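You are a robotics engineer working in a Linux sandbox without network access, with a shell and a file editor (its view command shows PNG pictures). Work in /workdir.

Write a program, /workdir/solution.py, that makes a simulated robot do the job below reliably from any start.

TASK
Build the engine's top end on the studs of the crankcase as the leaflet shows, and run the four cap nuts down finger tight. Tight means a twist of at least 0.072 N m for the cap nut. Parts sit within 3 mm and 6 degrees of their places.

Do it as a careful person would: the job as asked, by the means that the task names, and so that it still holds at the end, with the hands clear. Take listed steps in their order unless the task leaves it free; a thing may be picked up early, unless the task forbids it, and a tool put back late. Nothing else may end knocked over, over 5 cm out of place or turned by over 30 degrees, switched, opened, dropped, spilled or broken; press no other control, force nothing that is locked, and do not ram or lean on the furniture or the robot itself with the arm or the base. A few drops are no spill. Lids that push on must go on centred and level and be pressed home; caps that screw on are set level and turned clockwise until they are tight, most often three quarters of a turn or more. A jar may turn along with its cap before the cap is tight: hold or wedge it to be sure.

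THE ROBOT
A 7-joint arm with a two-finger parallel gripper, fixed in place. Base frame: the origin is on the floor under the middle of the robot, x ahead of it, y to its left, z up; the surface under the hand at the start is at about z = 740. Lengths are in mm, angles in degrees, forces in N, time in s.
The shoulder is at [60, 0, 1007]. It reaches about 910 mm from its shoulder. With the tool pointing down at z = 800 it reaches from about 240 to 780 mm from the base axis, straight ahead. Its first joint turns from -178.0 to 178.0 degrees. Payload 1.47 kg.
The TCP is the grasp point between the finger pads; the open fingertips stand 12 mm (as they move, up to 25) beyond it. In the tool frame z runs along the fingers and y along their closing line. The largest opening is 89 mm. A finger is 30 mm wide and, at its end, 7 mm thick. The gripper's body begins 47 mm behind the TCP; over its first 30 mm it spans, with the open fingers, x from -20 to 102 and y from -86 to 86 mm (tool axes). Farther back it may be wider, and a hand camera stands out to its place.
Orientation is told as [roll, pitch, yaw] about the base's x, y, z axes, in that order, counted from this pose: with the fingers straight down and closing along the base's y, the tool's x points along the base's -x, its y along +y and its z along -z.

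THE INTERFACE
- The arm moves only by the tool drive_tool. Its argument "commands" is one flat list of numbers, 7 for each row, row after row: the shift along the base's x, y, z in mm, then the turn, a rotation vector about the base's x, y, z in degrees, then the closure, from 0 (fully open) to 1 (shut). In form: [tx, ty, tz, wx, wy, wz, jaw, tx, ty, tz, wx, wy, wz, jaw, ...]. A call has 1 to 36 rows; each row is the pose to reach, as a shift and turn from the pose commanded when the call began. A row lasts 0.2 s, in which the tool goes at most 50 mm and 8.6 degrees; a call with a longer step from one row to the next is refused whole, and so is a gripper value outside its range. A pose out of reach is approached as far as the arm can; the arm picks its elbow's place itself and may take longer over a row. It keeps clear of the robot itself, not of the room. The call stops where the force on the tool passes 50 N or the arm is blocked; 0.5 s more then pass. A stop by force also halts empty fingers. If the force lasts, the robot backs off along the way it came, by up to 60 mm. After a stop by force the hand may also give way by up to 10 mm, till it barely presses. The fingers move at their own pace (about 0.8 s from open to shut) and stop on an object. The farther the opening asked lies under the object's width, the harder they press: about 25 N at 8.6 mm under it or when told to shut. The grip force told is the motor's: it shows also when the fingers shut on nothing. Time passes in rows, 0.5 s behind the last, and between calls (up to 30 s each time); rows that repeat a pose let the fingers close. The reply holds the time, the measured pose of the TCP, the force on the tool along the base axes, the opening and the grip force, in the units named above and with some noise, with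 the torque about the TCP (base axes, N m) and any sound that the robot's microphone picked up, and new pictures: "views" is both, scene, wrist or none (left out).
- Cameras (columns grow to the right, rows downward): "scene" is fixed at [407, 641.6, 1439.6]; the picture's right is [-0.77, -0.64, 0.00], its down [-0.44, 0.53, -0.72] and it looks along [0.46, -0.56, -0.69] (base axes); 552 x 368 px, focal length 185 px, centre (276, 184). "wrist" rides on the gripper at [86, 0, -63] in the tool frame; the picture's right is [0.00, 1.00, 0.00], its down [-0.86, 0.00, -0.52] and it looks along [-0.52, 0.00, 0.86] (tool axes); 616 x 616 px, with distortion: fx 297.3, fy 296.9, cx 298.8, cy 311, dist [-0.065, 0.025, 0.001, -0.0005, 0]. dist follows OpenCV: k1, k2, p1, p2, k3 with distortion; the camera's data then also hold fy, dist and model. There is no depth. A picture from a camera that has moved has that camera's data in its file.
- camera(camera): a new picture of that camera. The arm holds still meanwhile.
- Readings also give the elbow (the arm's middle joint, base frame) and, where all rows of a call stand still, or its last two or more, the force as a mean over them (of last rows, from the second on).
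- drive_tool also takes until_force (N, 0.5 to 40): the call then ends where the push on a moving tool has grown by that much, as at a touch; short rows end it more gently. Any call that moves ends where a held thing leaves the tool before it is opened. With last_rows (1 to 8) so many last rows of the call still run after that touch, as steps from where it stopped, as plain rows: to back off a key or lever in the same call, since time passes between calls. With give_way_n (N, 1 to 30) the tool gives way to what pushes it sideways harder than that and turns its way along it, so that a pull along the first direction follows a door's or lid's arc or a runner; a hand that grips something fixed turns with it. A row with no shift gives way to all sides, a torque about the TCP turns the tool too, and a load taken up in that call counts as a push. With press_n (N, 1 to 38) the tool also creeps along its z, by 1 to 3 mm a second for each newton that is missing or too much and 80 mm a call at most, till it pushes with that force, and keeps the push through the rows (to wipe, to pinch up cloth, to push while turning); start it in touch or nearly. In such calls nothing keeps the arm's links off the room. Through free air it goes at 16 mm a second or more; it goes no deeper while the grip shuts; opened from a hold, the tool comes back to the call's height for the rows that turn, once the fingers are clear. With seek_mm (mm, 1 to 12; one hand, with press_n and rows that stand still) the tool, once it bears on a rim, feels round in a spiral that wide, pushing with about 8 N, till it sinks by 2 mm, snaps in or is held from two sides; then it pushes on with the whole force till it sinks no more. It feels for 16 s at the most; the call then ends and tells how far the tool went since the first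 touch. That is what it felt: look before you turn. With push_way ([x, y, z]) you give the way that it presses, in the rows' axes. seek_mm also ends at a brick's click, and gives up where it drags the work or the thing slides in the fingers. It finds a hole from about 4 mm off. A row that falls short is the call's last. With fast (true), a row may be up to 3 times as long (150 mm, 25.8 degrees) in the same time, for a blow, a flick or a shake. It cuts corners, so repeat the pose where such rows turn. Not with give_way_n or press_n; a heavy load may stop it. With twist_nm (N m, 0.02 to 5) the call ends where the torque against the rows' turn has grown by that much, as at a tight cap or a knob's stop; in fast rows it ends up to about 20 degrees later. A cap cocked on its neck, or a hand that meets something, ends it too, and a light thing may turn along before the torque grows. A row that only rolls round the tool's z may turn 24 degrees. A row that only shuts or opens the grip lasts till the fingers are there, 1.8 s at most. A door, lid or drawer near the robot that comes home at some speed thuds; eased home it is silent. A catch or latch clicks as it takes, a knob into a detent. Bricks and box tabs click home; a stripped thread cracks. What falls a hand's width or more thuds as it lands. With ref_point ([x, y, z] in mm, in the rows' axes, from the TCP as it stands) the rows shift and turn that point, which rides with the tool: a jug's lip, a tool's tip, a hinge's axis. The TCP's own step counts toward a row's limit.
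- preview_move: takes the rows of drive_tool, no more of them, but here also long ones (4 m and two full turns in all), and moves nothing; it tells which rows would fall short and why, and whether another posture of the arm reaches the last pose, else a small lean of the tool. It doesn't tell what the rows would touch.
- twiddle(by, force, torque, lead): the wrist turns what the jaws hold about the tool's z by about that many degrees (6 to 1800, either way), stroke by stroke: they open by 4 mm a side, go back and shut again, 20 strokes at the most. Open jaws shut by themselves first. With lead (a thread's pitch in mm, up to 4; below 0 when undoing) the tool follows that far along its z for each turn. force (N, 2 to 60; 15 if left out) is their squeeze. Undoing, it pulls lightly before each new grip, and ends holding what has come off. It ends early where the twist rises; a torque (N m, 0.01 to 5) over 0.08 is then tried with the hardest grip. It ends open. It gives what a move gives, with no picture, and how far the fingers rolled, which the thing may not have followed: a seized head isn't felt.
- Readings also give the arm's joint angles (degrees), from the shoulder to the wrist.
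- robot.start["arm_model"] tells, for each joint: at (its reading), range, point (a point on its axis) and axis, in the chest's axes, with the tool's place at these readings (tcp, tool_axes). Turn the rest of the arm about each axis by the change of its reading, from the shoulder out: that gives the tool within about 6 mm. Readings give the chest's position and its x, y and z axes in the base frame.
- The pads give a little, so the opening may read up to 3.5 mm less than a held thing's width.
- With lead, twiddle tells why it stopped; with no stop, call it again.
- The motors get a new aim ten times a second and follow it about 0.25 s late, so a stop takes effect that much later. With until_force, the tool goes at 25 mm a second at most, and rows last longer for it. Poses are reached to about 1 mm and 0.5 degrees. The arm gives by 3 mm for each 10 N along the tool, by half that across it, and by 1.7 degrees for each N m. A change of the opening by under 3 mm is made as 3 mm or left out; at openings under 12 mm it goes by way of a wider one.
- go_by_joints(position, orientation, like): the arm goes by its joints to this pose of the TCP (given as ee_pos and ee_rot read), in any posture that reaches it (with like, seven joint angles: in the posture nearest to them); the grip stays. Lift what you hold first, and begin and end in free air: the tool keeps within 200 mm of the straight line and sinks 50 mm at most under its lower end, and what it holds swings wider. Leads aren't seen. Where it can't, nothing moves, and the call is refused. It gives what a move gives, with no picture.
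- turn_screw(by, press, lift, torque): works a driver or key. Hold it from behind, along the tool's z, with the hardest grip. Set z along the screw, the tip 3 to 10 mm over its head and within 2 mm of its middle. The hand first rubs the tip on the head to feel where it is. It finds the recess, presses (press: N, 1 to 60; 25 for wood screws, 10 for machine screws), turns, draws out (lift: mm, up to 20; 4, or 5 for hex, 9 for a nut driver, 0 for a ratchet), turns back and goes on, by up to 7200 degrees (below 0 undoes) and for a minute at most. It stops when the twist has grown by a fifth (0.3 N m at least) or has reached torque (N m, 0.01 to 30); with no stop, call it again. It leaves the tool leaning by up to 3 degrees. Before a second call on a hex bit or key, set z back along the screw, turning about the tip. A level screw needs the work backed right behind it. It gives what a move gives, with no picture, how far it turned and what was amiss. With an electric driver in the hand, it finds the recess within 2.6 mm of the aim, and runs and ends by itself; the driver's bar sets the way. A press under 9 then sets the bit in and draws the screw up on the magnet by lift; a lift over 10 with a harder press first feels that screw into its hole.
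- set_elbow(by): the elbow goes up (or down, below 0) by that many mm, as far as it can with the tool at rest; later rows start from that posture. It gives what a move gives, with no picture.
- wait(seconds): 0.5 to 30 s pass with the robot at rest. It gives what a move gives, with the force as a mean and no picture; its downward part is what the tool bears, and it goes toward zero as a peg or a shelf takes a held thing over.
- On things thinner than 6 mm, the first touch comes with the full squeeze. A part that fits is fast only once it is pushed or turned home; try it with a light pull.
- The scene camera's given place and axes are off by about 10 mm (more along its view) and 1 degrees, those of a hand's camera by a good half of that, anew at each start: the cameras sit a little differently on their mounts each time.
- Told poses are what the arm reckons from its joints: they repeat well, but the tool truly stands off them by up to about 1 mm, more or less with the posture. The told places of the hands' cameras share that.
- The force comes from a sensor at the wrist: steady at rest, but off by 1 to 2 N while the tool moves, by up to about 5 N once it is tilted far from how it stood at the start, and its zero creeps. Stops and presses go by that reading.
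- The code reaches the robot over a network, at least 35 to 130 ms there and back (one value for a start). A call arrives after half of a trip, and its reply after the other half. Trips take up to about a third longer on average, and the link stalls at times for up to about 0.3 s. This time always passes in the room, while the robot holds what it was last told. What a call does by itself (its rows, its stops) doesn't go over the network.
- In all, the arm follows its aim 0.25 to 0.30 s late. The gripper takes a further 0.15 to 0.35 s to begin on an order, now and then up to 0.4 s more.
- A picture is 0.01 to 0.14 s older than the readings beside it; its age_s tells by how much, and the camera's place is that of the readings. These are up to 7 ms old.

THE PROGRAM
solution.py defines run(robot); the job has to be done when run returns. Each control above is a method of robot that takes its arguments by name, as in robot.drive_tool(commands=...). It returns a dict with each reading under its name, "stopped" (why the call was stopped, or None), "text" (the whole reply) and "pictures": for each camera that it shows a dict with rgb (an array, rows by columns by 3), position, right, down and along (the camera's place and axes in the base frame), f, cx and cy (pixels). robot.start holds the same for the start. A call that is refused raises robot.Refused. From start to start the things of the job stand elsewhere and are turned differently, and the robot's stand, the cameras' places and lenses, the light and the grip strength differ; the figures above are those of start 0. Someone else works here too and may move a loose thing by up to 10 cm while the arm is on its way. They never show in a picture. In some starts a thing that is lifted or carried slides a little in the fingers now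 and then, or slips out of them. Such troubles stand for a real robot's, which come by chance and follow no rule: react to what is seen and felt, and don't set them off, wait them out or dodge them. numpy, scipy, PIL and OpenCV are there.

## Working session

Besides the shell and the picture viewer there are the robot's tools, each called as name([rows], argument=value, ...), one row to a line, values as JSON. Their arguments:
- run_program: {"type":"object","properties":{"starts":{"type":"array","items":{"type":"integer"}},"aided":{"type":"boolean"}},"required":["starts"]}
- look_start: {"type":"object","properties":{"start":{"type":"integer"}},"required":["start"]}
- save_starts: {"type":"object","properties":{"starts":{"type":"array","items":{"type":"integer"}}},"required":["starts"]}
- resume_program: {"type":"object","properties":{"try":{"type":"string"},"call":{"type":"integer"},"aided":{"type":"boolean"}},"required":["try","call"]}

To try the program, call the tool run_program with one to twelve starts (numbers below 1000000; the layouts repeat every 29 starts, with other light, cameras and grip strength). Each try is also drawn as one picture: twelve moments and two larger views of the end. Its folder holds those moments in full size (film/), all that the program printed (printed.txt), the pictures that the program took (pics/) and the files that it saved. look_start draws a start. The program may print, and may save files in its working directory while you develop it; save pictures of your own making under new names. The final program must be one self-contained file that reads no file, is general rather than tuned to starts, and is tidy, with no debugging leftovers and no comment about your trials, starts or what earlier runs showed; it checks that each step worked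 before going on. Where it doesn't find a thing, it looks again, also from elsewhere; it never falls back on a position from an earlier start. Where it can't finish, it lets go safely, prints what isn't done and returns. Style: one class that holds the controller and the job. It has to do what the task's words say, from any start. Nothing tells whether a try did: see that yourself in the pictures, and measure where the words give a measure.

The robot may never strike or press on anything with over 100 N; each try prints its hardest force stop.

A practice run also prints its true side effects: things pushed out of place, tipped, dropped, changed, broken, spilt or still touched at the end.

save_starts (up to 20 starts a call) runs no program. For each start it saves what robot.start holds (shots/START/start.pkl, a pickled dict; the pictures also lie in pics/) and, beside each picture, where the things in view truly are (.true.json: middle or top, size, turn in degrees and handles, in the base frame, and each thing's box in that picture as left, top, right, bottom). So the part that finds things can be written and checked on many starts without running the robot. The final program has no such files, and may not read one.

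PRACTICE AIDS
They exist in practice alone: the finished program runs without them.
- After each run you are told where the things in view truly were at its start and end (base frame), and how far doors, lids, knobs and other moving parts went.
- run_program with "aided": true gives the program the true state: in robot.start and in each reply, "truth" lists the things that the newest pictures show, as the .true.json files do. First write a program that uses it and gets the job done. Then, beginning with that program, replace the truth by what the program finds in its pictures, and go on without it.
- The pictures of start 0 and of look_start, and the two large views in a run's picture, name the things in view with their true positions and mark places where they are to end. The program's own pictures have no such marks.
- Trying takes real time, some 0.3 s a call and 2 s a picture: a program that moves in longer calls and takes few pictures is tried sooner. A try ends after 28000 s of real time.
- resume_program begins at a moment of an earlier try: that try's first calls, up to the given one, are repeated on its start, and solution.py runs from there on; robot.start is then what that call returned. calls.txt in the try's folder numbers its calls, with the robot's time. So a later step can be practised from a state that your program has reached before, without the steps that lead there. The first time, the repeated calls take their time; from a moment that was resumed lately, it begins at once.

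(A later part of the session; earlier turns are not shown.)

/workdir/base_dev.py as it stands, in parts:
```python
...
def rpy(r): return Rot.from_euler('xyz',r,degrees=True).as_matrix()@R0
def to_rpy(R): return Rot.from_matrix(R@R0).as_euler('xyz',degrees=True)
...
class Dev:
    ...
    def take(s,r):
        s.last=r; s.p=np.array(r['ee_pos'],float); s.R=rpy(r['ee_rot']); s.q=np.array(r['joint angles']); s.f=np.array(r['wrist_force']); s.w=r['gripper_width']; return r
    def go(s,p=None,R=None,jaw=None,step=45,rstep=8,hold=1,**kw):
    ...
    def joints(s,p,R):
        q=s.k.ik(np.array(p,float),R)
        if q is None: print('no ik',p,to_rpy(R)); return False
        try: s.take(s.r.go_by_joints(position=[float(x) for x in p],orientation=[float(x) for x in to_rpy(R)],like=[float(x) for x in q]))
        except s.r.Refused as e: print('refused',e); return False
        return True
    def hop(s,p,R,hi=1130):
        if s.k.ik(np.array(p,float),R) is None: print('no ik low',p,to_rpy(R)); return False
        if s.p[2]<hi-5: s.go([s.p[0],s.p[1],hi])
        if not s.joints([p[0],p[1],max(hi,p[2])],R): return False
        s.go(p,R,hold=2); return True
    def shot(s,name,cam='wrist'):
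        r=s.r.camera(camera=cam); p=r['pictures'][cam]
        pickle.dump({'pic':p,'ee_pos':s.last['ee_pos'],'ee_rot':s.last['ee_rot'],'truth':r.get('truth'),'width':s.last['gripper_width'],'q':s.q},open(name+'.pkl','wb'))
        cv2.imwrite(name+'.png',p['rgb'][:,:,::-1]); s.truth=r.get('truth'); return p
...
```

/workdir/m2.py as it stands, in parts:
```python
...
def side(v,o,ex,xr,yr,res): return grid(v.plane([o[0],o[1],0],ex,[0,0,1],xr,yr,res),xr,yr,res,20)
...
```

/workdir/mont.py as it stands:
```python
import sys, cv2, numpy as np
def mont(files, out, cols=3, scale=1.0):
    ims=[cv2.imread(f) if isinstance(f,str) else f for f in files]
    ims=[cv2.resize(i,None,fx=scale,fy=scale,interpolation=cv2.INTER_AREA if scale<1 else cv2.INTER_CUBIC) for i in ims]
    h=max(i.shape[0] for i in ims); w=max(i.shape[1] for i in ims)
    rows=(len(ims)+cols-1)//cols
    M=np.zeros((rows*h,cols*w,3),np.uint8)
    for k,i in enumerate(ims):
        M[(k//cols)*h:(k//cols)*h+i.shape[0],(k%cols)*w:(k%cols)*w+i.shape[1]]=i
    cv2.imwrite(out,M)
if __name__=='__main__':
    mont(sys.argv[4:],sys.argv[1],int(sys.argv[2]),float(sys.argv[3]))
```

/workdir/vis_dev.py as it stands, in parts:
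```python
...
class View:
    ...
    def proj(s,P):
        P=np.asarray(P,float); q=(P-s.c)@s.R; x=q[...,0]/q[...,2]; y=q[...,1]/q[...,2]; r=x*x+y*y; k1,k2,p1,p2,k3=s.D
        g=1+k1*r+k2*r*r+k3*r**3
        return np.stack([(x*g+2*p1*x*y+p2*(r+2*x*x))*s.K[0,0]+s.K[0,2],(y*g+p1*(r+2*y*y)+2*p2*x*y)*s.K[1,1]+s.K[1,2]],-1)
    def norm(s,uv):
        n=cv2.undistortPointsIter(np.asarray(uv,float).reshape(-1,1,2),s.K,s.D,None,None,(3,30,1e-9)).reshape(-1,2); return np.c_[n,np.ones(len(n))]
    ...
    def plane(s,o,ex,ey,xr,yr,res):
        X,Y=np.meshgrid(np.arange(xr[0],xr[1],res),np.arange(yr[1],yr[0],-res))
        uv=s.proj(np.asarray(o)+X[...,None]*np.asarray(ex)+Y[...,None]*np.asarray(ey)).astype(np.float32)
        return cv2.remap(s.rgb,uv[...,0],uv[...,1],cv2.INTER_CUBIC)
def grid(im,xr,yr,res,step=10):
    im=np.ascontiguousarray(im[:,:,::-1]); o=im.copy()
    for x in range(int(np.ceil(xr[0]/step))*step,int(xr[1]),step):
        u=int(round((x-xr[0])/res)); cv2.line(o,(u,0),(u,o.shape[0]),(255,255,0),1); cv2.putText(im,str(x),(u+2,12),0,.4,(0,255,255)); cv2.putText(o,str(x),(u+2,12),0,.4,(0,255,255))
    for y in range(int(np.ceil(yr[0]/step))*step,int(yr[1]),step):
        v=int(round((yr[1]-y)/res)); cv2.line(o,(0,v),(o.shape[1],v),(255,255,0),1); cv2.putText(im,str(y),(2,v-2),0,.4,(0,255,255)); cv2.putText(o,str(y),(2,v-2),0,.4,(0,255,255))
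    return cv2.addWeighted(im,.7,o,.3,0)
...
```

View /workdir/v/a.png

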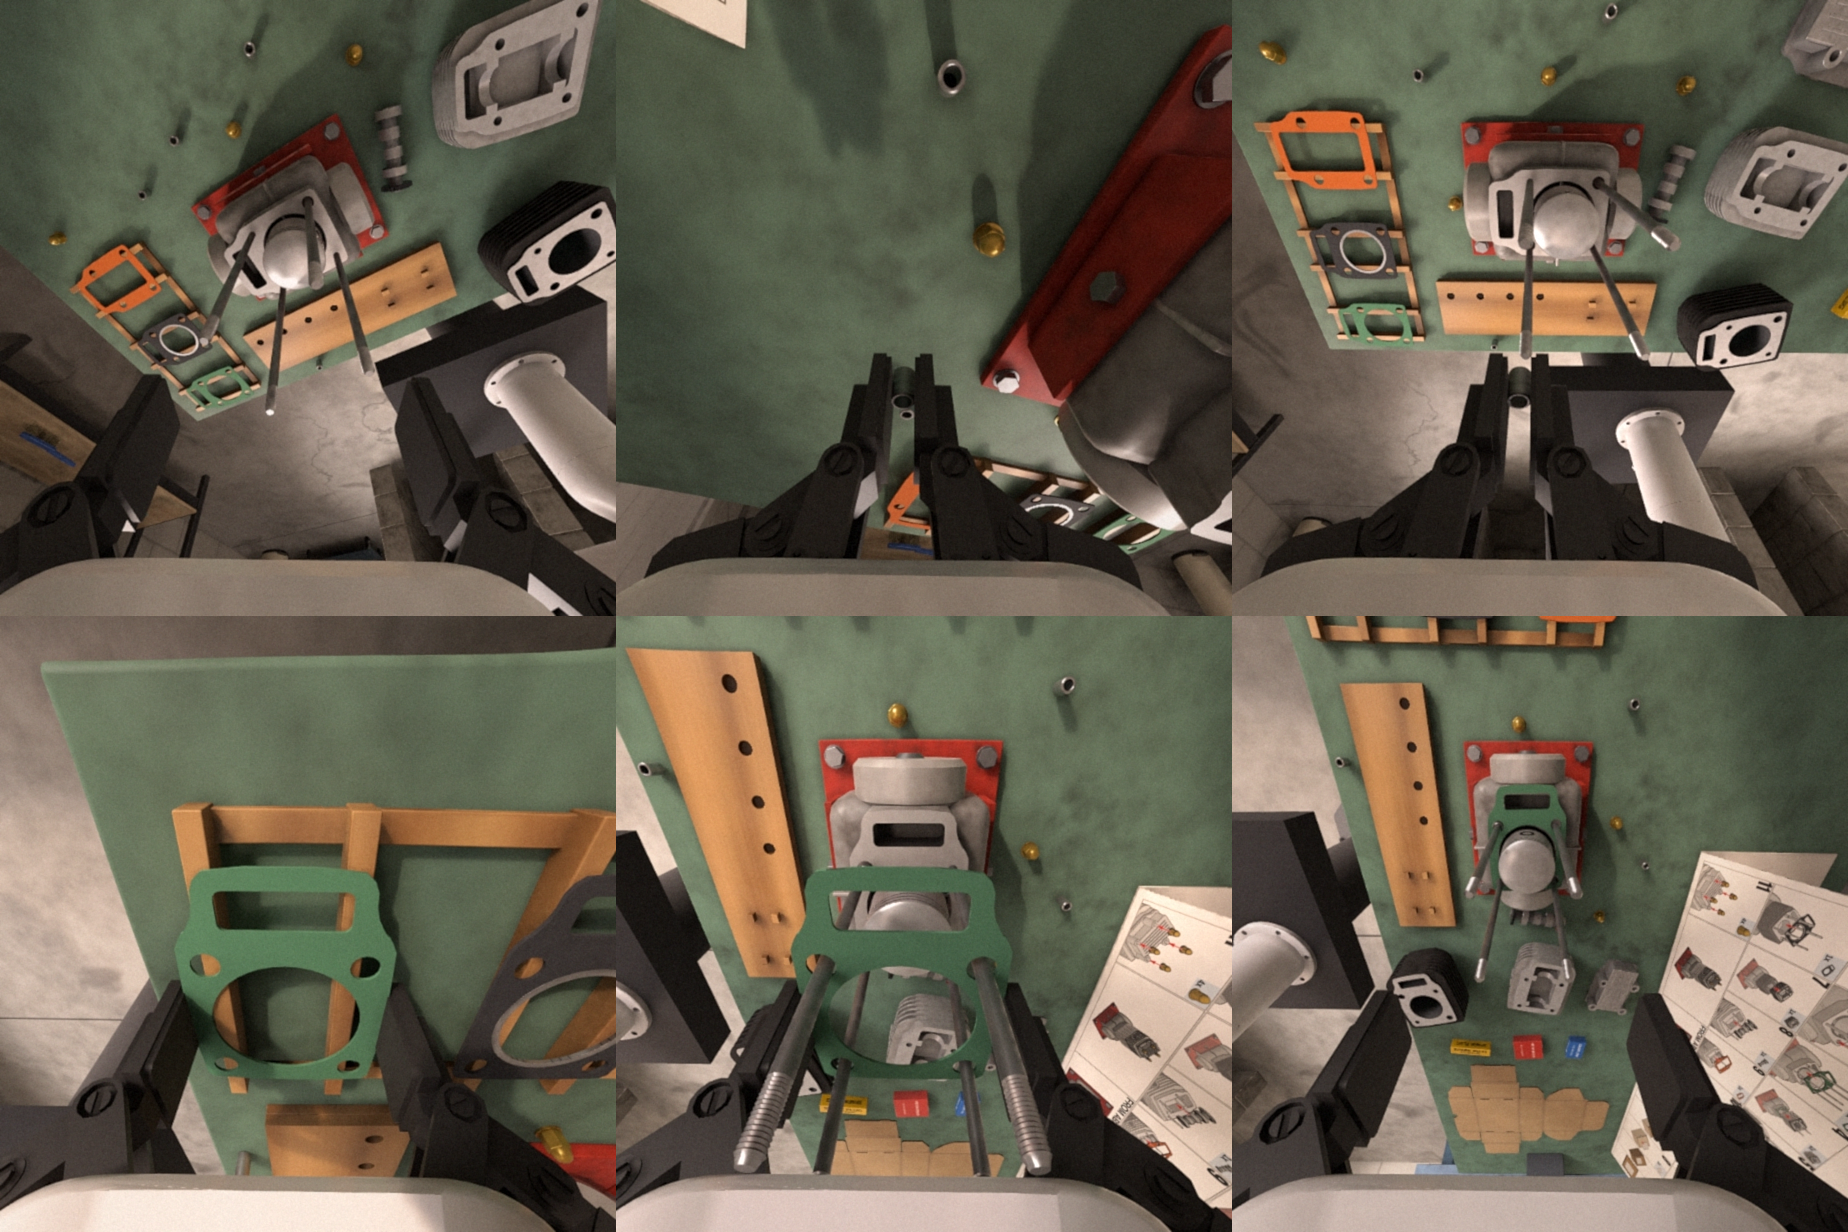

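```bash
cd /workdir
python3 - <<'E'
import json,pickle,numpy as np
for s in range(20):
    d=pickle.load(open(f'/workdir/shots/{s}/start.pkl','rb'))
    T={}
    for c in ('wrist','scene'):
        for t in json.load(open(f'/workdir/shots/{s}/pics/000_{c}.true.json'))['things']:
            T[(t['name'],tuple(t['centre']))]=t
    g=[t for t in T.values() if 'gasket' in t['name']]
    a=np.radians(np.median([t['yaw'] for t in g])+91) if g else 0
    M=np.array([[np.cos(a),np.sin(a)],[-np.sin(a),np.cos(a)]])
    ab={'base gasket':'G1','fire ring gasket':'G2','cover gasket':'G3','cap nut':'n','hollow dowel':'d','new camshaft':'cam','new cylinder barrel':'B','new cylinder head':'H','finned cam cover':'C','dowel block':'blk'}
    o=[]
    for k in sorted(T):
        t=T[k]
        if t['name'] not in ab: continue
        x,y=M@t['centre'][:2]; e=''
        if t['foot_top_z'][0] not in (740,752,737) or t['tilt']>2 or (t['foot_top_z'][0]==752 and 'gask' not in t['name']): e=f"[z{t['foot_top_z'][0]:.0f} t{t['tilt']}]"
        o.append(f"{ab[t['name']]}({x:.0f},{y:.0f}){e}")
    print(s,'rot',round(np.degrees(a)),'ee',np.round(M@d['ee_pos'][:2]),' '.join(o))
E
```

```text
0 rot 0 ee [387. -57.] G1(302,451) n(586,77) n(591,211) n(609,471) G3(526,448) C(627,-59) G2(414,450) d(267,281) d(591,335) d(613,268) d(635,160) cam(493,78) B(326,-33) H(500,-31)
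1 rot 0 ee [ 365. -285.] G1(389,115) n(391,193)[z740 t180] n(479,-214)[z748 t0] n(606,136) n(625,-269) G3(613,112) blk(380,-143) C(668,-108) G2(501,114) d(451,-104) d(498,-400) d(560,-299) d(677,-7) cam(475,-462) B(359,-423) H(636,-393)
2 rot 50 ee [264. 354.] G1(423,360) n(416,438) n(685,420) n(514,231) G3(647,356) C(639,-59) G2(535,358) d(442,66) d(655,131) d(705,115) cam(522,-24) B(327,-103) H(498,-139)
3 rot 0 ee [365. 247.] G1(405,401) n(378,429)[z753 t0] n(525,412)[z753 t0] n(534,297) n(537,344)[z752 t9] G3(629,395) blk(380,157) C(647,-49) G2(517,398) d(334,-66) d(630,210) cam(568,-169) B(399,-169) H(519,-29)
4 rot -3 ee [463. 268.] G1(358,335) n(316,-14) n(370,414)[z734 t100] n(429,168)[z734 t100] n(593,319)[z737 t101] G3(588,331) C(677,-180) G2(477,332) d(429,203) d(571,231) d(591,-43) d(682,86) cam(427,271)[z736 t94] B(387,-203) H(536,-228)
5 rot -2 ee [378. 101.] G1(306,665) n(322,456)[z752 t0] n(393,706)[z753 t0] n(434,564)[z735 t95] n(611,527) G3(530,660) C(596,186) G2(418,663) d(242,457) d(569,330) d(606,420) cam(300,632)[z734 t31] B(325,89) H(465,167)
6 rot -1 ee [ 287. -229.] G1(317,-96) n(259,-122)[z737 t101] n(590,-200) n(606,-343) n(646,-337) G3(541,-100) C(565,-637) G2(429,-99) d(388,-573) d(447,-202) d(520,-210) d(624,-115) cam(435,-453)[z737 t9] B(373,-662) H(597,-486)
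7 rot 1 ee [416.  98.] G1(329,344) n(409,298)[z753 t0] n(558,345) n(589,208) n(595,157) G3(553,340) blk(319,62) C(591,-17) G2(441,342) d(364,238) d(407,244) d(607,56) d(640,323) cam(394,-123)[z731 t39] B(398,-213) H(578,-154)
8 rot 2 ee [ 352. -128.] G1(387,293) n(434,-74)[z737 t101] n(499,339)[z753 t0] n(658,216)[z734 t100] G3(611,290) C(613,-287) G2(499,292) d(515,175) d(654,-105) d(688,69) d(690,-72) cam(336,81)[z738 t10] B(394,-253) H(515,-135)
9 rot 46 ee [462.  13.] G1(432,343) n(403,264) n(483,178) n(665,190) G3(657,341) blk(432,100) C(669,-227) G2(544,342) d(531,224) d(802,217) d(564,-67) d(567,-186) cam(397,-88) B(442,-222) H(660,-93)
10 rot 42 ee [380. 204.] G1(364,234) n(420,257) n(399,173)[z744 t0] n(560,225)[z753 t0] n(445,-52) G3(588,231) C(688,-173) G2(476,232) d(694,207) d(693,135) d(522,-196) cam(297,94) B(424,-279) H(575,-316)
11 rot -40 ee [ 364. -122.] G1(342,214) n(382,-75) n(336,220) n(451,258)[z753 t0] n(541,218)[z753 t0] G3(565,212) C(609,-224) G2(453,213) d(604,-100) d(613,-43) d(695,-27) d(688,34) cam(546,105) B(341,-340) H(448,-205)
12 rot 47 ee [515. -69.] G1(354,-165) n(569,-144)[z734 t100] n(250,-531) n(337,-525)[z752 t0] n(584,-384) G3(578,-171) C(626,-586) G2(466,-168) d(266,-154) d(429,-273) d(381,-488) cam(310,-592) B(305,-719) H(459,-661)
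13 rot 46 ee [ 378. -267.] G1(439,248) n(603,123) n(471,-27)[z752 t0] n(637,-150)[z737 t101] G3(663,244) C(714,-89) G2(552,246) d(555,140) d(719,55) d(614,-177) cam(465,149)[z740 t8] B(554,-302) H(704,-320)
14 rot 1 ee [105. 385.] G1(346,649) n(305,586) n(364,243)[z737 t101] n(436,276) G3(570,643) blk(337,401) C(664,284) G2(458,646) d(399,260) d(453,544) d(516,228) cam(313,313)[z749 t3] B(350,163) H(584,124)
15 rot 45 ee [462.  14.] G1(457,202) n(491,177)[z753 t0] n(511,72) n(670,170) n(525,-185) G3(681,200) blk(369,-35) C(692,-301) G2(569,201) d(454,95) d(467,-153) d(730,4) cam(390,-124)[z749 t2] B(384,-279) H(536,-294)
16 rot 0 ee [ 440. -260.] G1(351,316) n(373,60)[z752 t0] n(391,-274) n(582,313)[z737 t101] G3(577,311) C(647,-94) G2(463,313) d(312,182) d(640,86) d(652,53) d(652,165) cam(497,207) B(394,-177) H(527,-153)
17 rot 45 ee [386. -79.] G1(448,-37) n(420,-71)[z753 t0] n(636,-44)[z753 t0] n(396,-454)[z736 t95] n(705,-173) G3(672,-42) blk(430,-293) C(709,-532) G2(560,-40) d(534,-135) d(416,-477) d(559,-417) cam(363,-321)[z737 t90] B(412,-591) H(546,-607)
18 rot 45 ee [ 111. -495.] G1(361,-148) n(489,-102)[z753 t0] n(424,-194) n(525,-246) n(361,-580) G3(585,-151) C(675,-409) G2(473,-149) d(327,-388) d(320,-465) d(387,-631) cam(436,-489)[z731 t28] B(374,-716) H(546,-642)
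19 rot 41 ee [360. 286.] G1(409,491) n(333,434) n(520,384) n(365,83) n(673,396) G3(633,487) blk(414,236) C(722,52) G2(521,489) d(522,71) d(593,92) d(623,96) d(802,233) cam(692,276) B(443,-41) H(593,-21)
```

```bash
cd /workdir
cat base_dev.py > solution.py; cat >> solution.py <<'E'
def run(robot):
    d=Dev(robot)
    p=robot.start['pictures']['scene']; c=p['position']; a=p['along']; print(c,a)
    h=a*[1,1,0]; h/=np.linalg.norm(h); yaw=np.degrees(np.arctan2(h[1],h[0]))
    P=c+h*200+[0,0,-150]
    for i,(y,j) in enumerate(((yaw-90,0),(yaw+90,0),(yaw+180,0),(yaw+180,.88))):
        d.jaw=j
        if d.joints(P,rpy([0,0,y])): d.go(hold=3); d.shot(f'hand{i}','scene'); print(d.q,d.p)
    for i,P in enumerate(([480,100,1040],[400,-150,900],[600,-100,900])):
        if d.hop(P,rpy([0,0,180])): d.shot(f'arm{i}','scene')
    pickle.dump({k:v for k,v in robot.start.items() if k!='pictures'},open('start.pk','wb'))
E
```

```text
(no output)
```

run_program(starts=[3])

```text
start 3: the program ran to its end; ended at 28 s after 20 calls; force stops 0; side effects: none; picture: runs/007_start3/film.png
truly, at the start (base frame, mm): new cylinder barrel middle [399.0, -169.0, 778.0], turned 101.0 degrees; new cylinder head middle [519.0, -29.0, 766.0], turned -82.0 degrees; finned cam cover middle [647.0, -49.0, 752.0], turned -102.0 degrees; base gasket middle [405.0, 401.0, 753.0], turned -91.0 degrees; fire ring gasket middle [517.0, 398.0, 753.0], turned -91.0 degrees; cover gasket middle [629.0, 395.0, 753.0], turned -91.0 degrees; hollow dowel middle [630.0, 210.0, 748.0], turned 135.0 degrees; hollow dowel middle [334.0, -66.0, 748.0], turned -60.0 degrees; new camshaft middle [568.0, -169.0, 755.0], turned 41.0 degrees; cap nut middle [537.0, 344.0, 761.0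], turned -6.0 degrees; cap nut middle [525.0, 412.0, 762.0], turned 142.0 degrees; cap nut middle [378.0, 429.0, 762.0], turned -91.0 degrees; cap nut middle [534.0, 297.0, 748.0], turned 131.0 degrees; dowel block middle [380.0, 157.0, 749.0], turned -90.0 degrees
truly, at the end (base frame, mm): new cylinder barrel middle [399.0, -169.0, 778.0], turned 101.0 degrees; new cylinder head middle [519.0, -29.0, 766.0], turned -82.0 degrees; finned cam cover middle [647.0, -49.0, 752.0], turned -102.0 degrees; base gasket middle [405.0, 401.0, 753.0], turned -91.0 degrees; fire ring gasket middle [517.0, 398.0, 753.0], turned -91.0 degrees; cover gasket middle [629.0, 395.0, 753.0], turned -91.0 degrees; hollow dowel middle [642.0, 134.0, 748.0], turned -136.0 degrees; hollow dowel middle [640.0, 94.0, 748.0], turned 68.0 degrees; new camshaft middle [568.0, -169.0, 755.0], turned 41.0 degrees; cap nut middle [525.0, 412.0, 762.0], turned 142.0 degrees; cap nut middle [378.0, 429.0, 762.0], turned -91.0 degrees; chain link box middle [625.0, -275.0, 748.0], turned -96.0 degrees; top end leaflet middle [836.0, -110.0, 873.0], turned -84.0 degrees; piston ring box middle [530.0, -275.0, 748.0], turned -86.0 degrees; spark plug box middle [415.0, -275.0, 750.0], turned -6.0 degrees; brown mailer left inner wall middle [453.0, -378.0, 741.0], turned to 0.0 degrees (shut 90.0, open 0.0)
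truly, parts that move: brown mailer left inner wall turns from 90 (shut) to 0 (open) degrees: 0 at the start, 0 to 0 on the way, 0 at the end
[ 405.3  491.3 1278.8] [ 0.3532 -0.5712 -0.7409]
[37.2 18.7 -2.3 66.2  0.8 95.3  3.1] [ 510.3  321.2 1128.7]
no ik [ 510.48479002  321.19368046 1128.8       ] [ 0.          0.         31.73046397]
[36.1 18.4 -1.  66.6  0.5 94.9 93.6] [ 510.4  321.3 1128.8]
[36.1 18.4 -1.  66.6  0.5 94.9 93.6] [ 510.4  321.2 1128.8]
```

```bash
cd /workdir; cat > m3.py <<'E'
from vis_dev import *
from mont import mont
ims=[]
for f in sorted(glob.glob('runs/007*/hand*.pkl')):
    v=View(f); R=rpy(v.d['ee_rot']); k=0 if f[-5] in '01' else 1
    xr=(-130,130); yr=(-40,330)
    ims.append(grid(v.plane(v.d['ee_pos'],R[:,k],-R[:,2],xr,yr,.55),xr,yr,.55,20))
mont(ims,'v/a.png',4)
E
python3 m3.py
```

```text
(no output)
```

View /workdir/v/a.png

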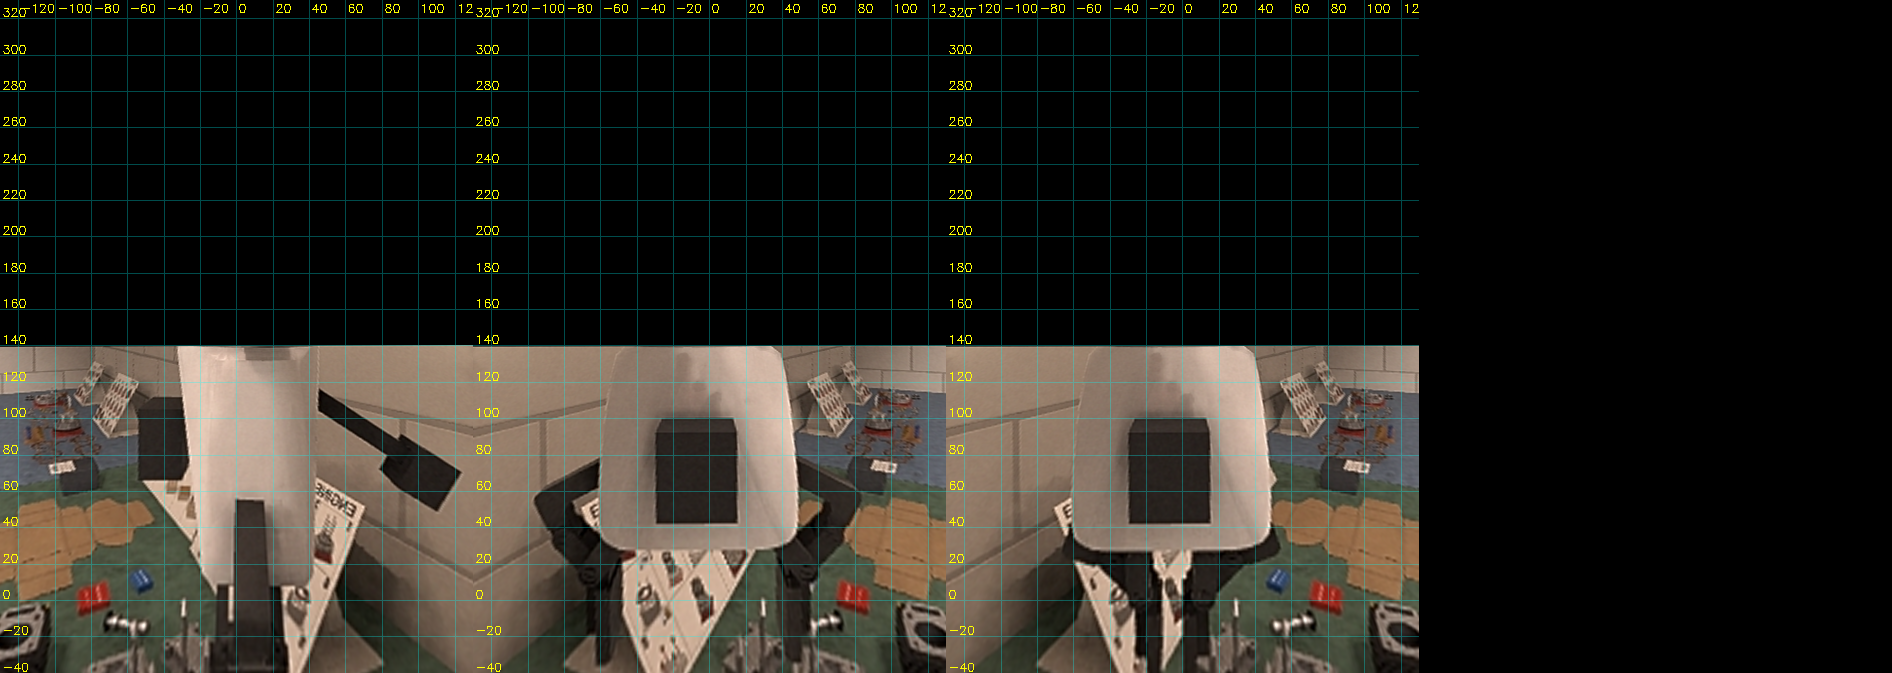

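```bash
cd /workdir; cat base_dev.py > solution.py; cat >> solution.py <<'E'
def run(robot):
    d=Dev(robot)
    p=robot.start['pictures']['scene']; c=p['position']; a=p['along']; dn=p['down']; r=p['right']
    P=c+a*230+dn*70
    for i,(x,j) in enumerate(((r,0),(-r,0),(a,0),(a,.88),(-a,.88))):
        d.jaw=j; R=np.array([x,np.cross(dn,x),dn]).T; R=Rot.from_matrix(R).as_matrix()
        try: d.take(robot.go_by_joints(position=list(P),orientation=list(to_rpy(R))))
        except robot.Refused as e: print(e); continue
        d.go(hold=3); d.shot(f'hand{i}','scene'); print(d.q,d.p)
E
```

```text
(no output)
```

run_program(starts=[3], aided=true)

```text
start 3: the program ran to its end; ended at 22 s after 15 calls; force stops 0; side effects: none; picture: runs/008_start3/film.png
truly, at the start (base frame, mm): new cylinder barrel middle [399.0, -169.0, 778.0], turned 101.0 degrees; new cylinder head middle [519.0, -29.0, 766.0], turned -82.0 degrees; finned cam cover middle [647.0, -49.0, 752.0], turned -102.0 degrees; base gasket middle [405.0, 401.0, 753.0], turned -91.0 degrees; fire ring gasket middle [517.0, 398.0, 753.0], turned -91.0 degrees; cover gasket middle [629.0, 395.0, 753.0], turned -91.0 degrees; hollow dowel middle [630.0, 210.0, 748.0], turned 135.0 degrees; hollow dowel middle [334.0, -66.0, 748.0], turned -60.0 degrees; new camshaft middle [568.0, -169.0, 755.0], turned 41.0 degrees; cap nut middle [537.0, 344.0, 761.0], turned -6.0 degrees; cap nut middle [525.0, 412.0, 762.0], turned 142.0 degrees; cap nut middle [378.0, 429.0, 762.0], turned -91.0 degrees; cap nut middle [534.0, 297.0, 748.0], turned 131.0 degrees; dowel block middle [380.0, 157.0, 749.0], turned -90.0 degrees
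truly, at the end (base frame, mm): new cylinder barrel middle [399.0, -169.0, 778.0], turned 101.0 degrees; new cylinder head middle [519.0, -29.0, 766.0], turned -82.0 degrees; base gasket middle [405.0, 401.0, 753.0], turned -91.0 degrees; fire ring gasket middle [517.0, 398.0, 753.0], turned -91.0 degrees; cover gasket middle [629.0, 395.0, 753.0], turned -91.0 degrees; new camshaft middle [568.0, -169.0, 755.0], turned 41.0 degrees; cap nut middle [537.0, 344.0, 761.0], turned -6.0 degrees; cap nut middle [525.0, 412.0, 762.0], turned 142.0 degrees; cap nut middle [378.0, 429.0, 762.0], turned -91.0 degrees; cap nut middle [534.0, 297.0, 748.0], turned 131.0 degrees; gasket rest middle [517.0, 397.0, 746.0], turned -91.0 degrees; dowel block middle [380.0, 157.0, 749.0], turned -90.0 degrees
[ 148.3  -55.2  -88.9   95.   -11.5   65.9 -159.2] [ 459.4  404.3 1061.8]
[ 57.9  19.  -37.1  91.3  58.3  88.1 -20.6] [ 458.9  404.4 1061.8]
[30.1 15.9 -3.1 92.  49.2 81.7 73.2] [ 459.1  403.4 1061.1]
[30.1 15.9 -3.1 92.  49.2 81.7 73.2] [ 459.1  403.4 1061.1]
[-18.   24.7  57.1  93.8  28.7  70.7 -95.2] [ 459.6  404.3 1061. ]
```

```bash
cd /workdir; sed -i 's/007/008/; s/yr=(-40,330)/yr=(-40,300)/; s/,4)$/,4)/' m3.py; python3 m3.py; python3 - <<'E'
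import cv2
i=cv2.imread('/workdir/v/a.png'); cv2.imwrite('/workdir/v/a.png',i[:620])
E
```

```text
(no output)
```

View /workdir/v/a.png

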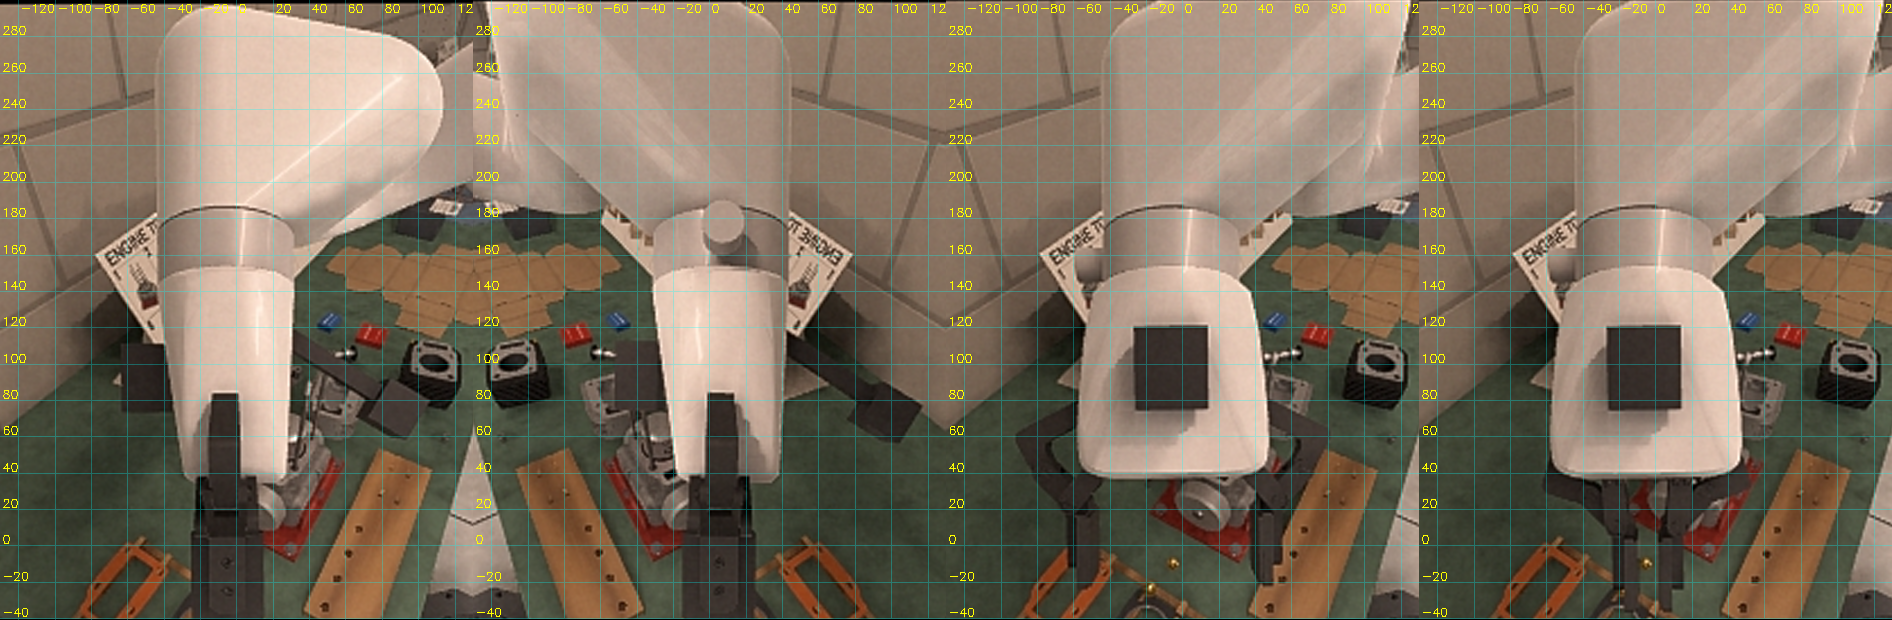

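```bash
cd /workdir
mkdir -p src dev; cat > mk.sh <<'E'
#!/bin/bash
cd /workdir; cat src/[0-9]*.py > lib.py; cp lib.py solution.py
for f in "$@"; do cat dev/$f >> solution.py; done
python3 -m py_compile solution.py
E
chmod +x mk.sh
cat > src/00_head.py <<'E'
"""Builds an engine's top end on the studs of its crankcase.

Lengths are in mm and angles in degrees. A pose is a 4 x 4 matrix. A part's frame
has its origin on the cylinder's axis in its top face, x away from the chain
tunnel and z up; the engine's frame is the same, on the crankcase's deck.
"""
import itertools
from types import SimpleNamespace as Record

import cv2
import numpy as np
from scipy.optimize import least_squares
from scipy.spatial.transform import Rotation

UP = np.array([0.0, 0.0, 1.0])
TOOL_DOWN = np.diag([-1.0, 1.0, -1.0])
FULL_OPEN = 88.8
CAMERA_PITCH = 31.2


def unit(v):
    v = np.asarray(v, float)
    return v / np.maximum(np.linalg.norm(v, axis=-1, keepdims=True), 1e-9)


def spin(vector):
    """Rotation matrix of a rotation vector."""
    return cv2.Rodrigues(np.radians(np.asarray(vector, float)))[0]


def turn_of(matrix):
    """Rotation vector of a rotation matrix."""
    return Rotation.from_matrix(matrix[:3, :3]).as_rotvec(degrees=True)


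def pose(position=(0, 0, 0), rotation=None):
    result = np.eye(4)
    result[:3, 3] = position
    if rotation is not None:
        result[:3, :3] = rotation
    return result


def flat(x, y, z, yaw=0.0):
    return pose((x, y, z), spin((0, 0, yaw)))


def inverse(frame):
    return pose(-frame[:3, :3].T @ frame[:3, 3], frame[:3, :3].T)


def carry(frame, points):
    return np.asarray(points, float) @ frame[:3, :3].T + frame[:3, 3]


def shifted(frame, shift):
    return pose(frame[:3, 3] + shift, frame[:3, :3])


def heading(vector):
    return np.degrees(np.arctan2(vector[1], vector[0]))


def bearing(angle):
    return np.array([np.cos(np.radians(angle)), np.sin(np.radians(angle)), 0.0])


def wrap(angle):
    return (angle + 180.0) % 360.0 - 180.0


def angle_between(a, b):
    return np.degrees(np.arccos(np.clip(unit(a) @ unit(b), -1, 1)))


def attitude(side, lean=0.0, roll=0.0):
    """Tool axes with the camera toward the heading `side` and the hand leaning that way."""
    return spin((0, 0, side + 180)) @ spin((0, -lean, 0)) @ spin((roll, 0, 0)) @ TOOL_DOWN


def tip_reach(width):
    """How far the fingertips stand beyond the TCP; they move on an arc."""
    swing = 35.5 - (FULL_OPEN - width) / 2
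    return np.sqrt(55.0 ** 2 - swing ** 2) - 30.0


def corners(low, high):
    return np.array(list(itertools.product(*zip(low, high))), float)


def hand_pieces(width):
    """The hand as hexahedra in the tool frame: four corners at each of two levels."""
    def prism(x0, y0, z0, x1, y1, z1):
        return np.array([[x, y, z] for xs, ys, z in ((x0, y0, z0), (x1, y1, z1))
                         for x in xs for y in ys], float)

    tip, half = tip_reach(width), width / 2
    finger = [prism((-15, 15), (half, half + 7), tip, (-15, 15), (half, half + 7), tip - 15),
              prism((-16, 16), (half, half + 11), tip - 15, (-16, 16), (half, half + 13), tip - 38),
              prism((-16, 16), (half + 2, half + 20), tip - 38, (-16, 16), (half + 2, half + 30), tip - 55),
              prism((-8, 8), (half + 5, half + 36), tip - 55, (-8, 8), (25, half + 42), tip - 80)]
    body = [prism((-20, 29), (-49, 49), -47, (-38, 38), (-45, 45), -150),
            prism((-58, -20), (-17, 17), -77, (-58, -20), (-17, 17), -116),
            prism((80, 100), (-20, 20), -52, (72, 110), (-20, 20), -75),
            prism((60, 110), (-20, 20), -75, (30, 90), (-20, 20), -115)]
    return finger + [piece * (1, -1, 1) for piece in finger] + body
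E
cat > src/10_init.py <<'E'


class TopEndBuilder:
    """The controller and the job."""

    def __init__(self, robot):
        self.robot = robot
        start = robot.start
        self.read(start)
        self.jaw = 1 - self.width / FULL_OPEN
        model = start["arm_model"]
        chest = np.array(start["chest position"])
        self.arm = Record(at=np.array(model["at"]), limits=np.array(model["range"]),
                          points=np.array(model["point"]) + chest, axes=unit(model["axis"]),
                          tool=self.tool.copy())
        self.shoulder = self.arm.points[0]
        self.mount = None
        self.bench = 740.0
        self.engine = None
E
cat > src/20_motion.py <<'E'

    # ------------------------------------------------------------------ kinematics

    def forward(self, joints):
        """The tool's pose, and each joint's point and axis."""
        rotation, shift, points, axes = np.eye(3), np.zeros(3), [], []
        for point, axis, angle in zip(self.arm.points, self.arm.axes, joints - self.arm.at):
            points.append(rotation @ point + shift)
            axes.append(rotation @ axis)
            rotation = rotation @ spin(axis * angle)
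            shift = points[-1] - rotation @ point
        return pose(shift, rotation) @ self.arm.tool, np.array(points), np.array(axes)

    def solve(self, goal, seed=None):
        """Elbow-up joint angles for a tool pose, well inside their limits, or None."""
        wrist = carry(goal, (0, 0, -247)) - self.shoulder
        if np.linalg.norm(wrist) > 722:
            return None
        if seed is None:
            azimuth = heading(wrist)
            seed = [azimuth, 10, 0, 100, 0, 80, wrap(azimuth - heading(goal[:3, 1]) - 90)]
        joints = np.array(seed, float)
        ease = np.array([1, 1, 0.05, 1, 1, 1, 1])
        for _ in range(25):
            tool, points, axes = self.forward(joints)
            error = np.r_[(goal[:3, 3] - tool[:3, 3]) / 300, np.radians(turn_of(goal @ tool.T * pose(rotation=1)))]
            if np.abs(error).max() < 1e-3:
                break
            jacobian = np.vstack([np.cross(axes, tool[:3, 3] - points).T / 300, axes.T]) * ease
            step = ease * (jacobian.T @ np.linalg.solve(jacobian @ jacobian.T + 2e-4 * np.eye(6), error))
            joints += np.degrees(step * min(1.0, 0.5 / np.abs(step).max()))
        else:
            return None
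        return joints

    # ------------------------------------------------------------------ moving

    def read(self, reply):
        rotation = Rotation.from_euler("xyz", reply["ee_rot"], degrees=True).as_matrix()
        self.tool = pose(reply["ee_pos"], rotation @ TOOL_DOWN)
        self.joints = np.array(reply["joint angles"], float)
        self.force = np.array(reply.get("mean force", reply["wrist_force"]), float)
        self.width = reply["gripper_width"]
        self.reply = reply
        return reply

    def drive(self, rows, **options):
        commands = [float(value) for row in rows for value in (*row, self.jaw)]
        return self.read(self.robot.drive_tool(commands=commands, **options))

    def pause(self, rows=1, **options):
        return self.drive(np.zeros((rows, 6)), **options)

    def swing(self, goal, joints):
        angles = Rotation.from_matrix(goal[:3, :3] @ TOOL_DOWN).as_euler("xyz", degrees=True)
        self.read(self.robot.go_by_joints(position=goal[:3, 3].tolist(), orientation=angles.tolist(),
                                          like=joints.tolist()))
E
python3 - <<'E'
import re
p='/workdir/src/20_motion.py'; s=open(p).read()
s=s.replace("np.radians(turn_of(goal @ tool.T * pose(rotation=1)))","np.radians(turn_of(goal @ inverse(tool)))")
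open(p,'w').write(s)
E
./mk.sh; cat > t1.py <<'E'
from vis_dev import View as V, rpy
from lib import *
from mont import mont
cal=np.load('cal0.npy'); ims=[]
for n in ('stud0','jaw50','jaw85'):
    v=V(f'runs/006_start0/{n}.pkl',cal); T=pose(np.array(v.d['ee_pos'])+[-.9,.3,.3],rpy(v.d['ee_rot']))
    im=cv2.resize((255*(v.rgb[:,:,::-1]/255.)**.5).astype(np.uint8),None,fx=2,fy=2)
    for pc in hand_pieces(v.d['width'])[:9]:
        for a,b in itertools.combinations(range(8),2):
            if bin(a^b).count('1')==1:
                P=pc[a]+np.linspace(0,1,10)[:,None]*(pc[b]-pc[a]); W=carry(T,P); q=(W-v.c)@v.R
                ok=(np.hypot(q[:,0],q[:,1])<1.6*q[:,2])
                if ok.sum()>1: cv2.polylines(im,[np.round(v.proj(W[ok])*2+.5).astype(np.int32)],False,(0,255,0),1)
    ims.append(im[660:,:620])
mont(ims,'v/a.png',3)
E
python3 t1.py
```

```text
(no output)
```

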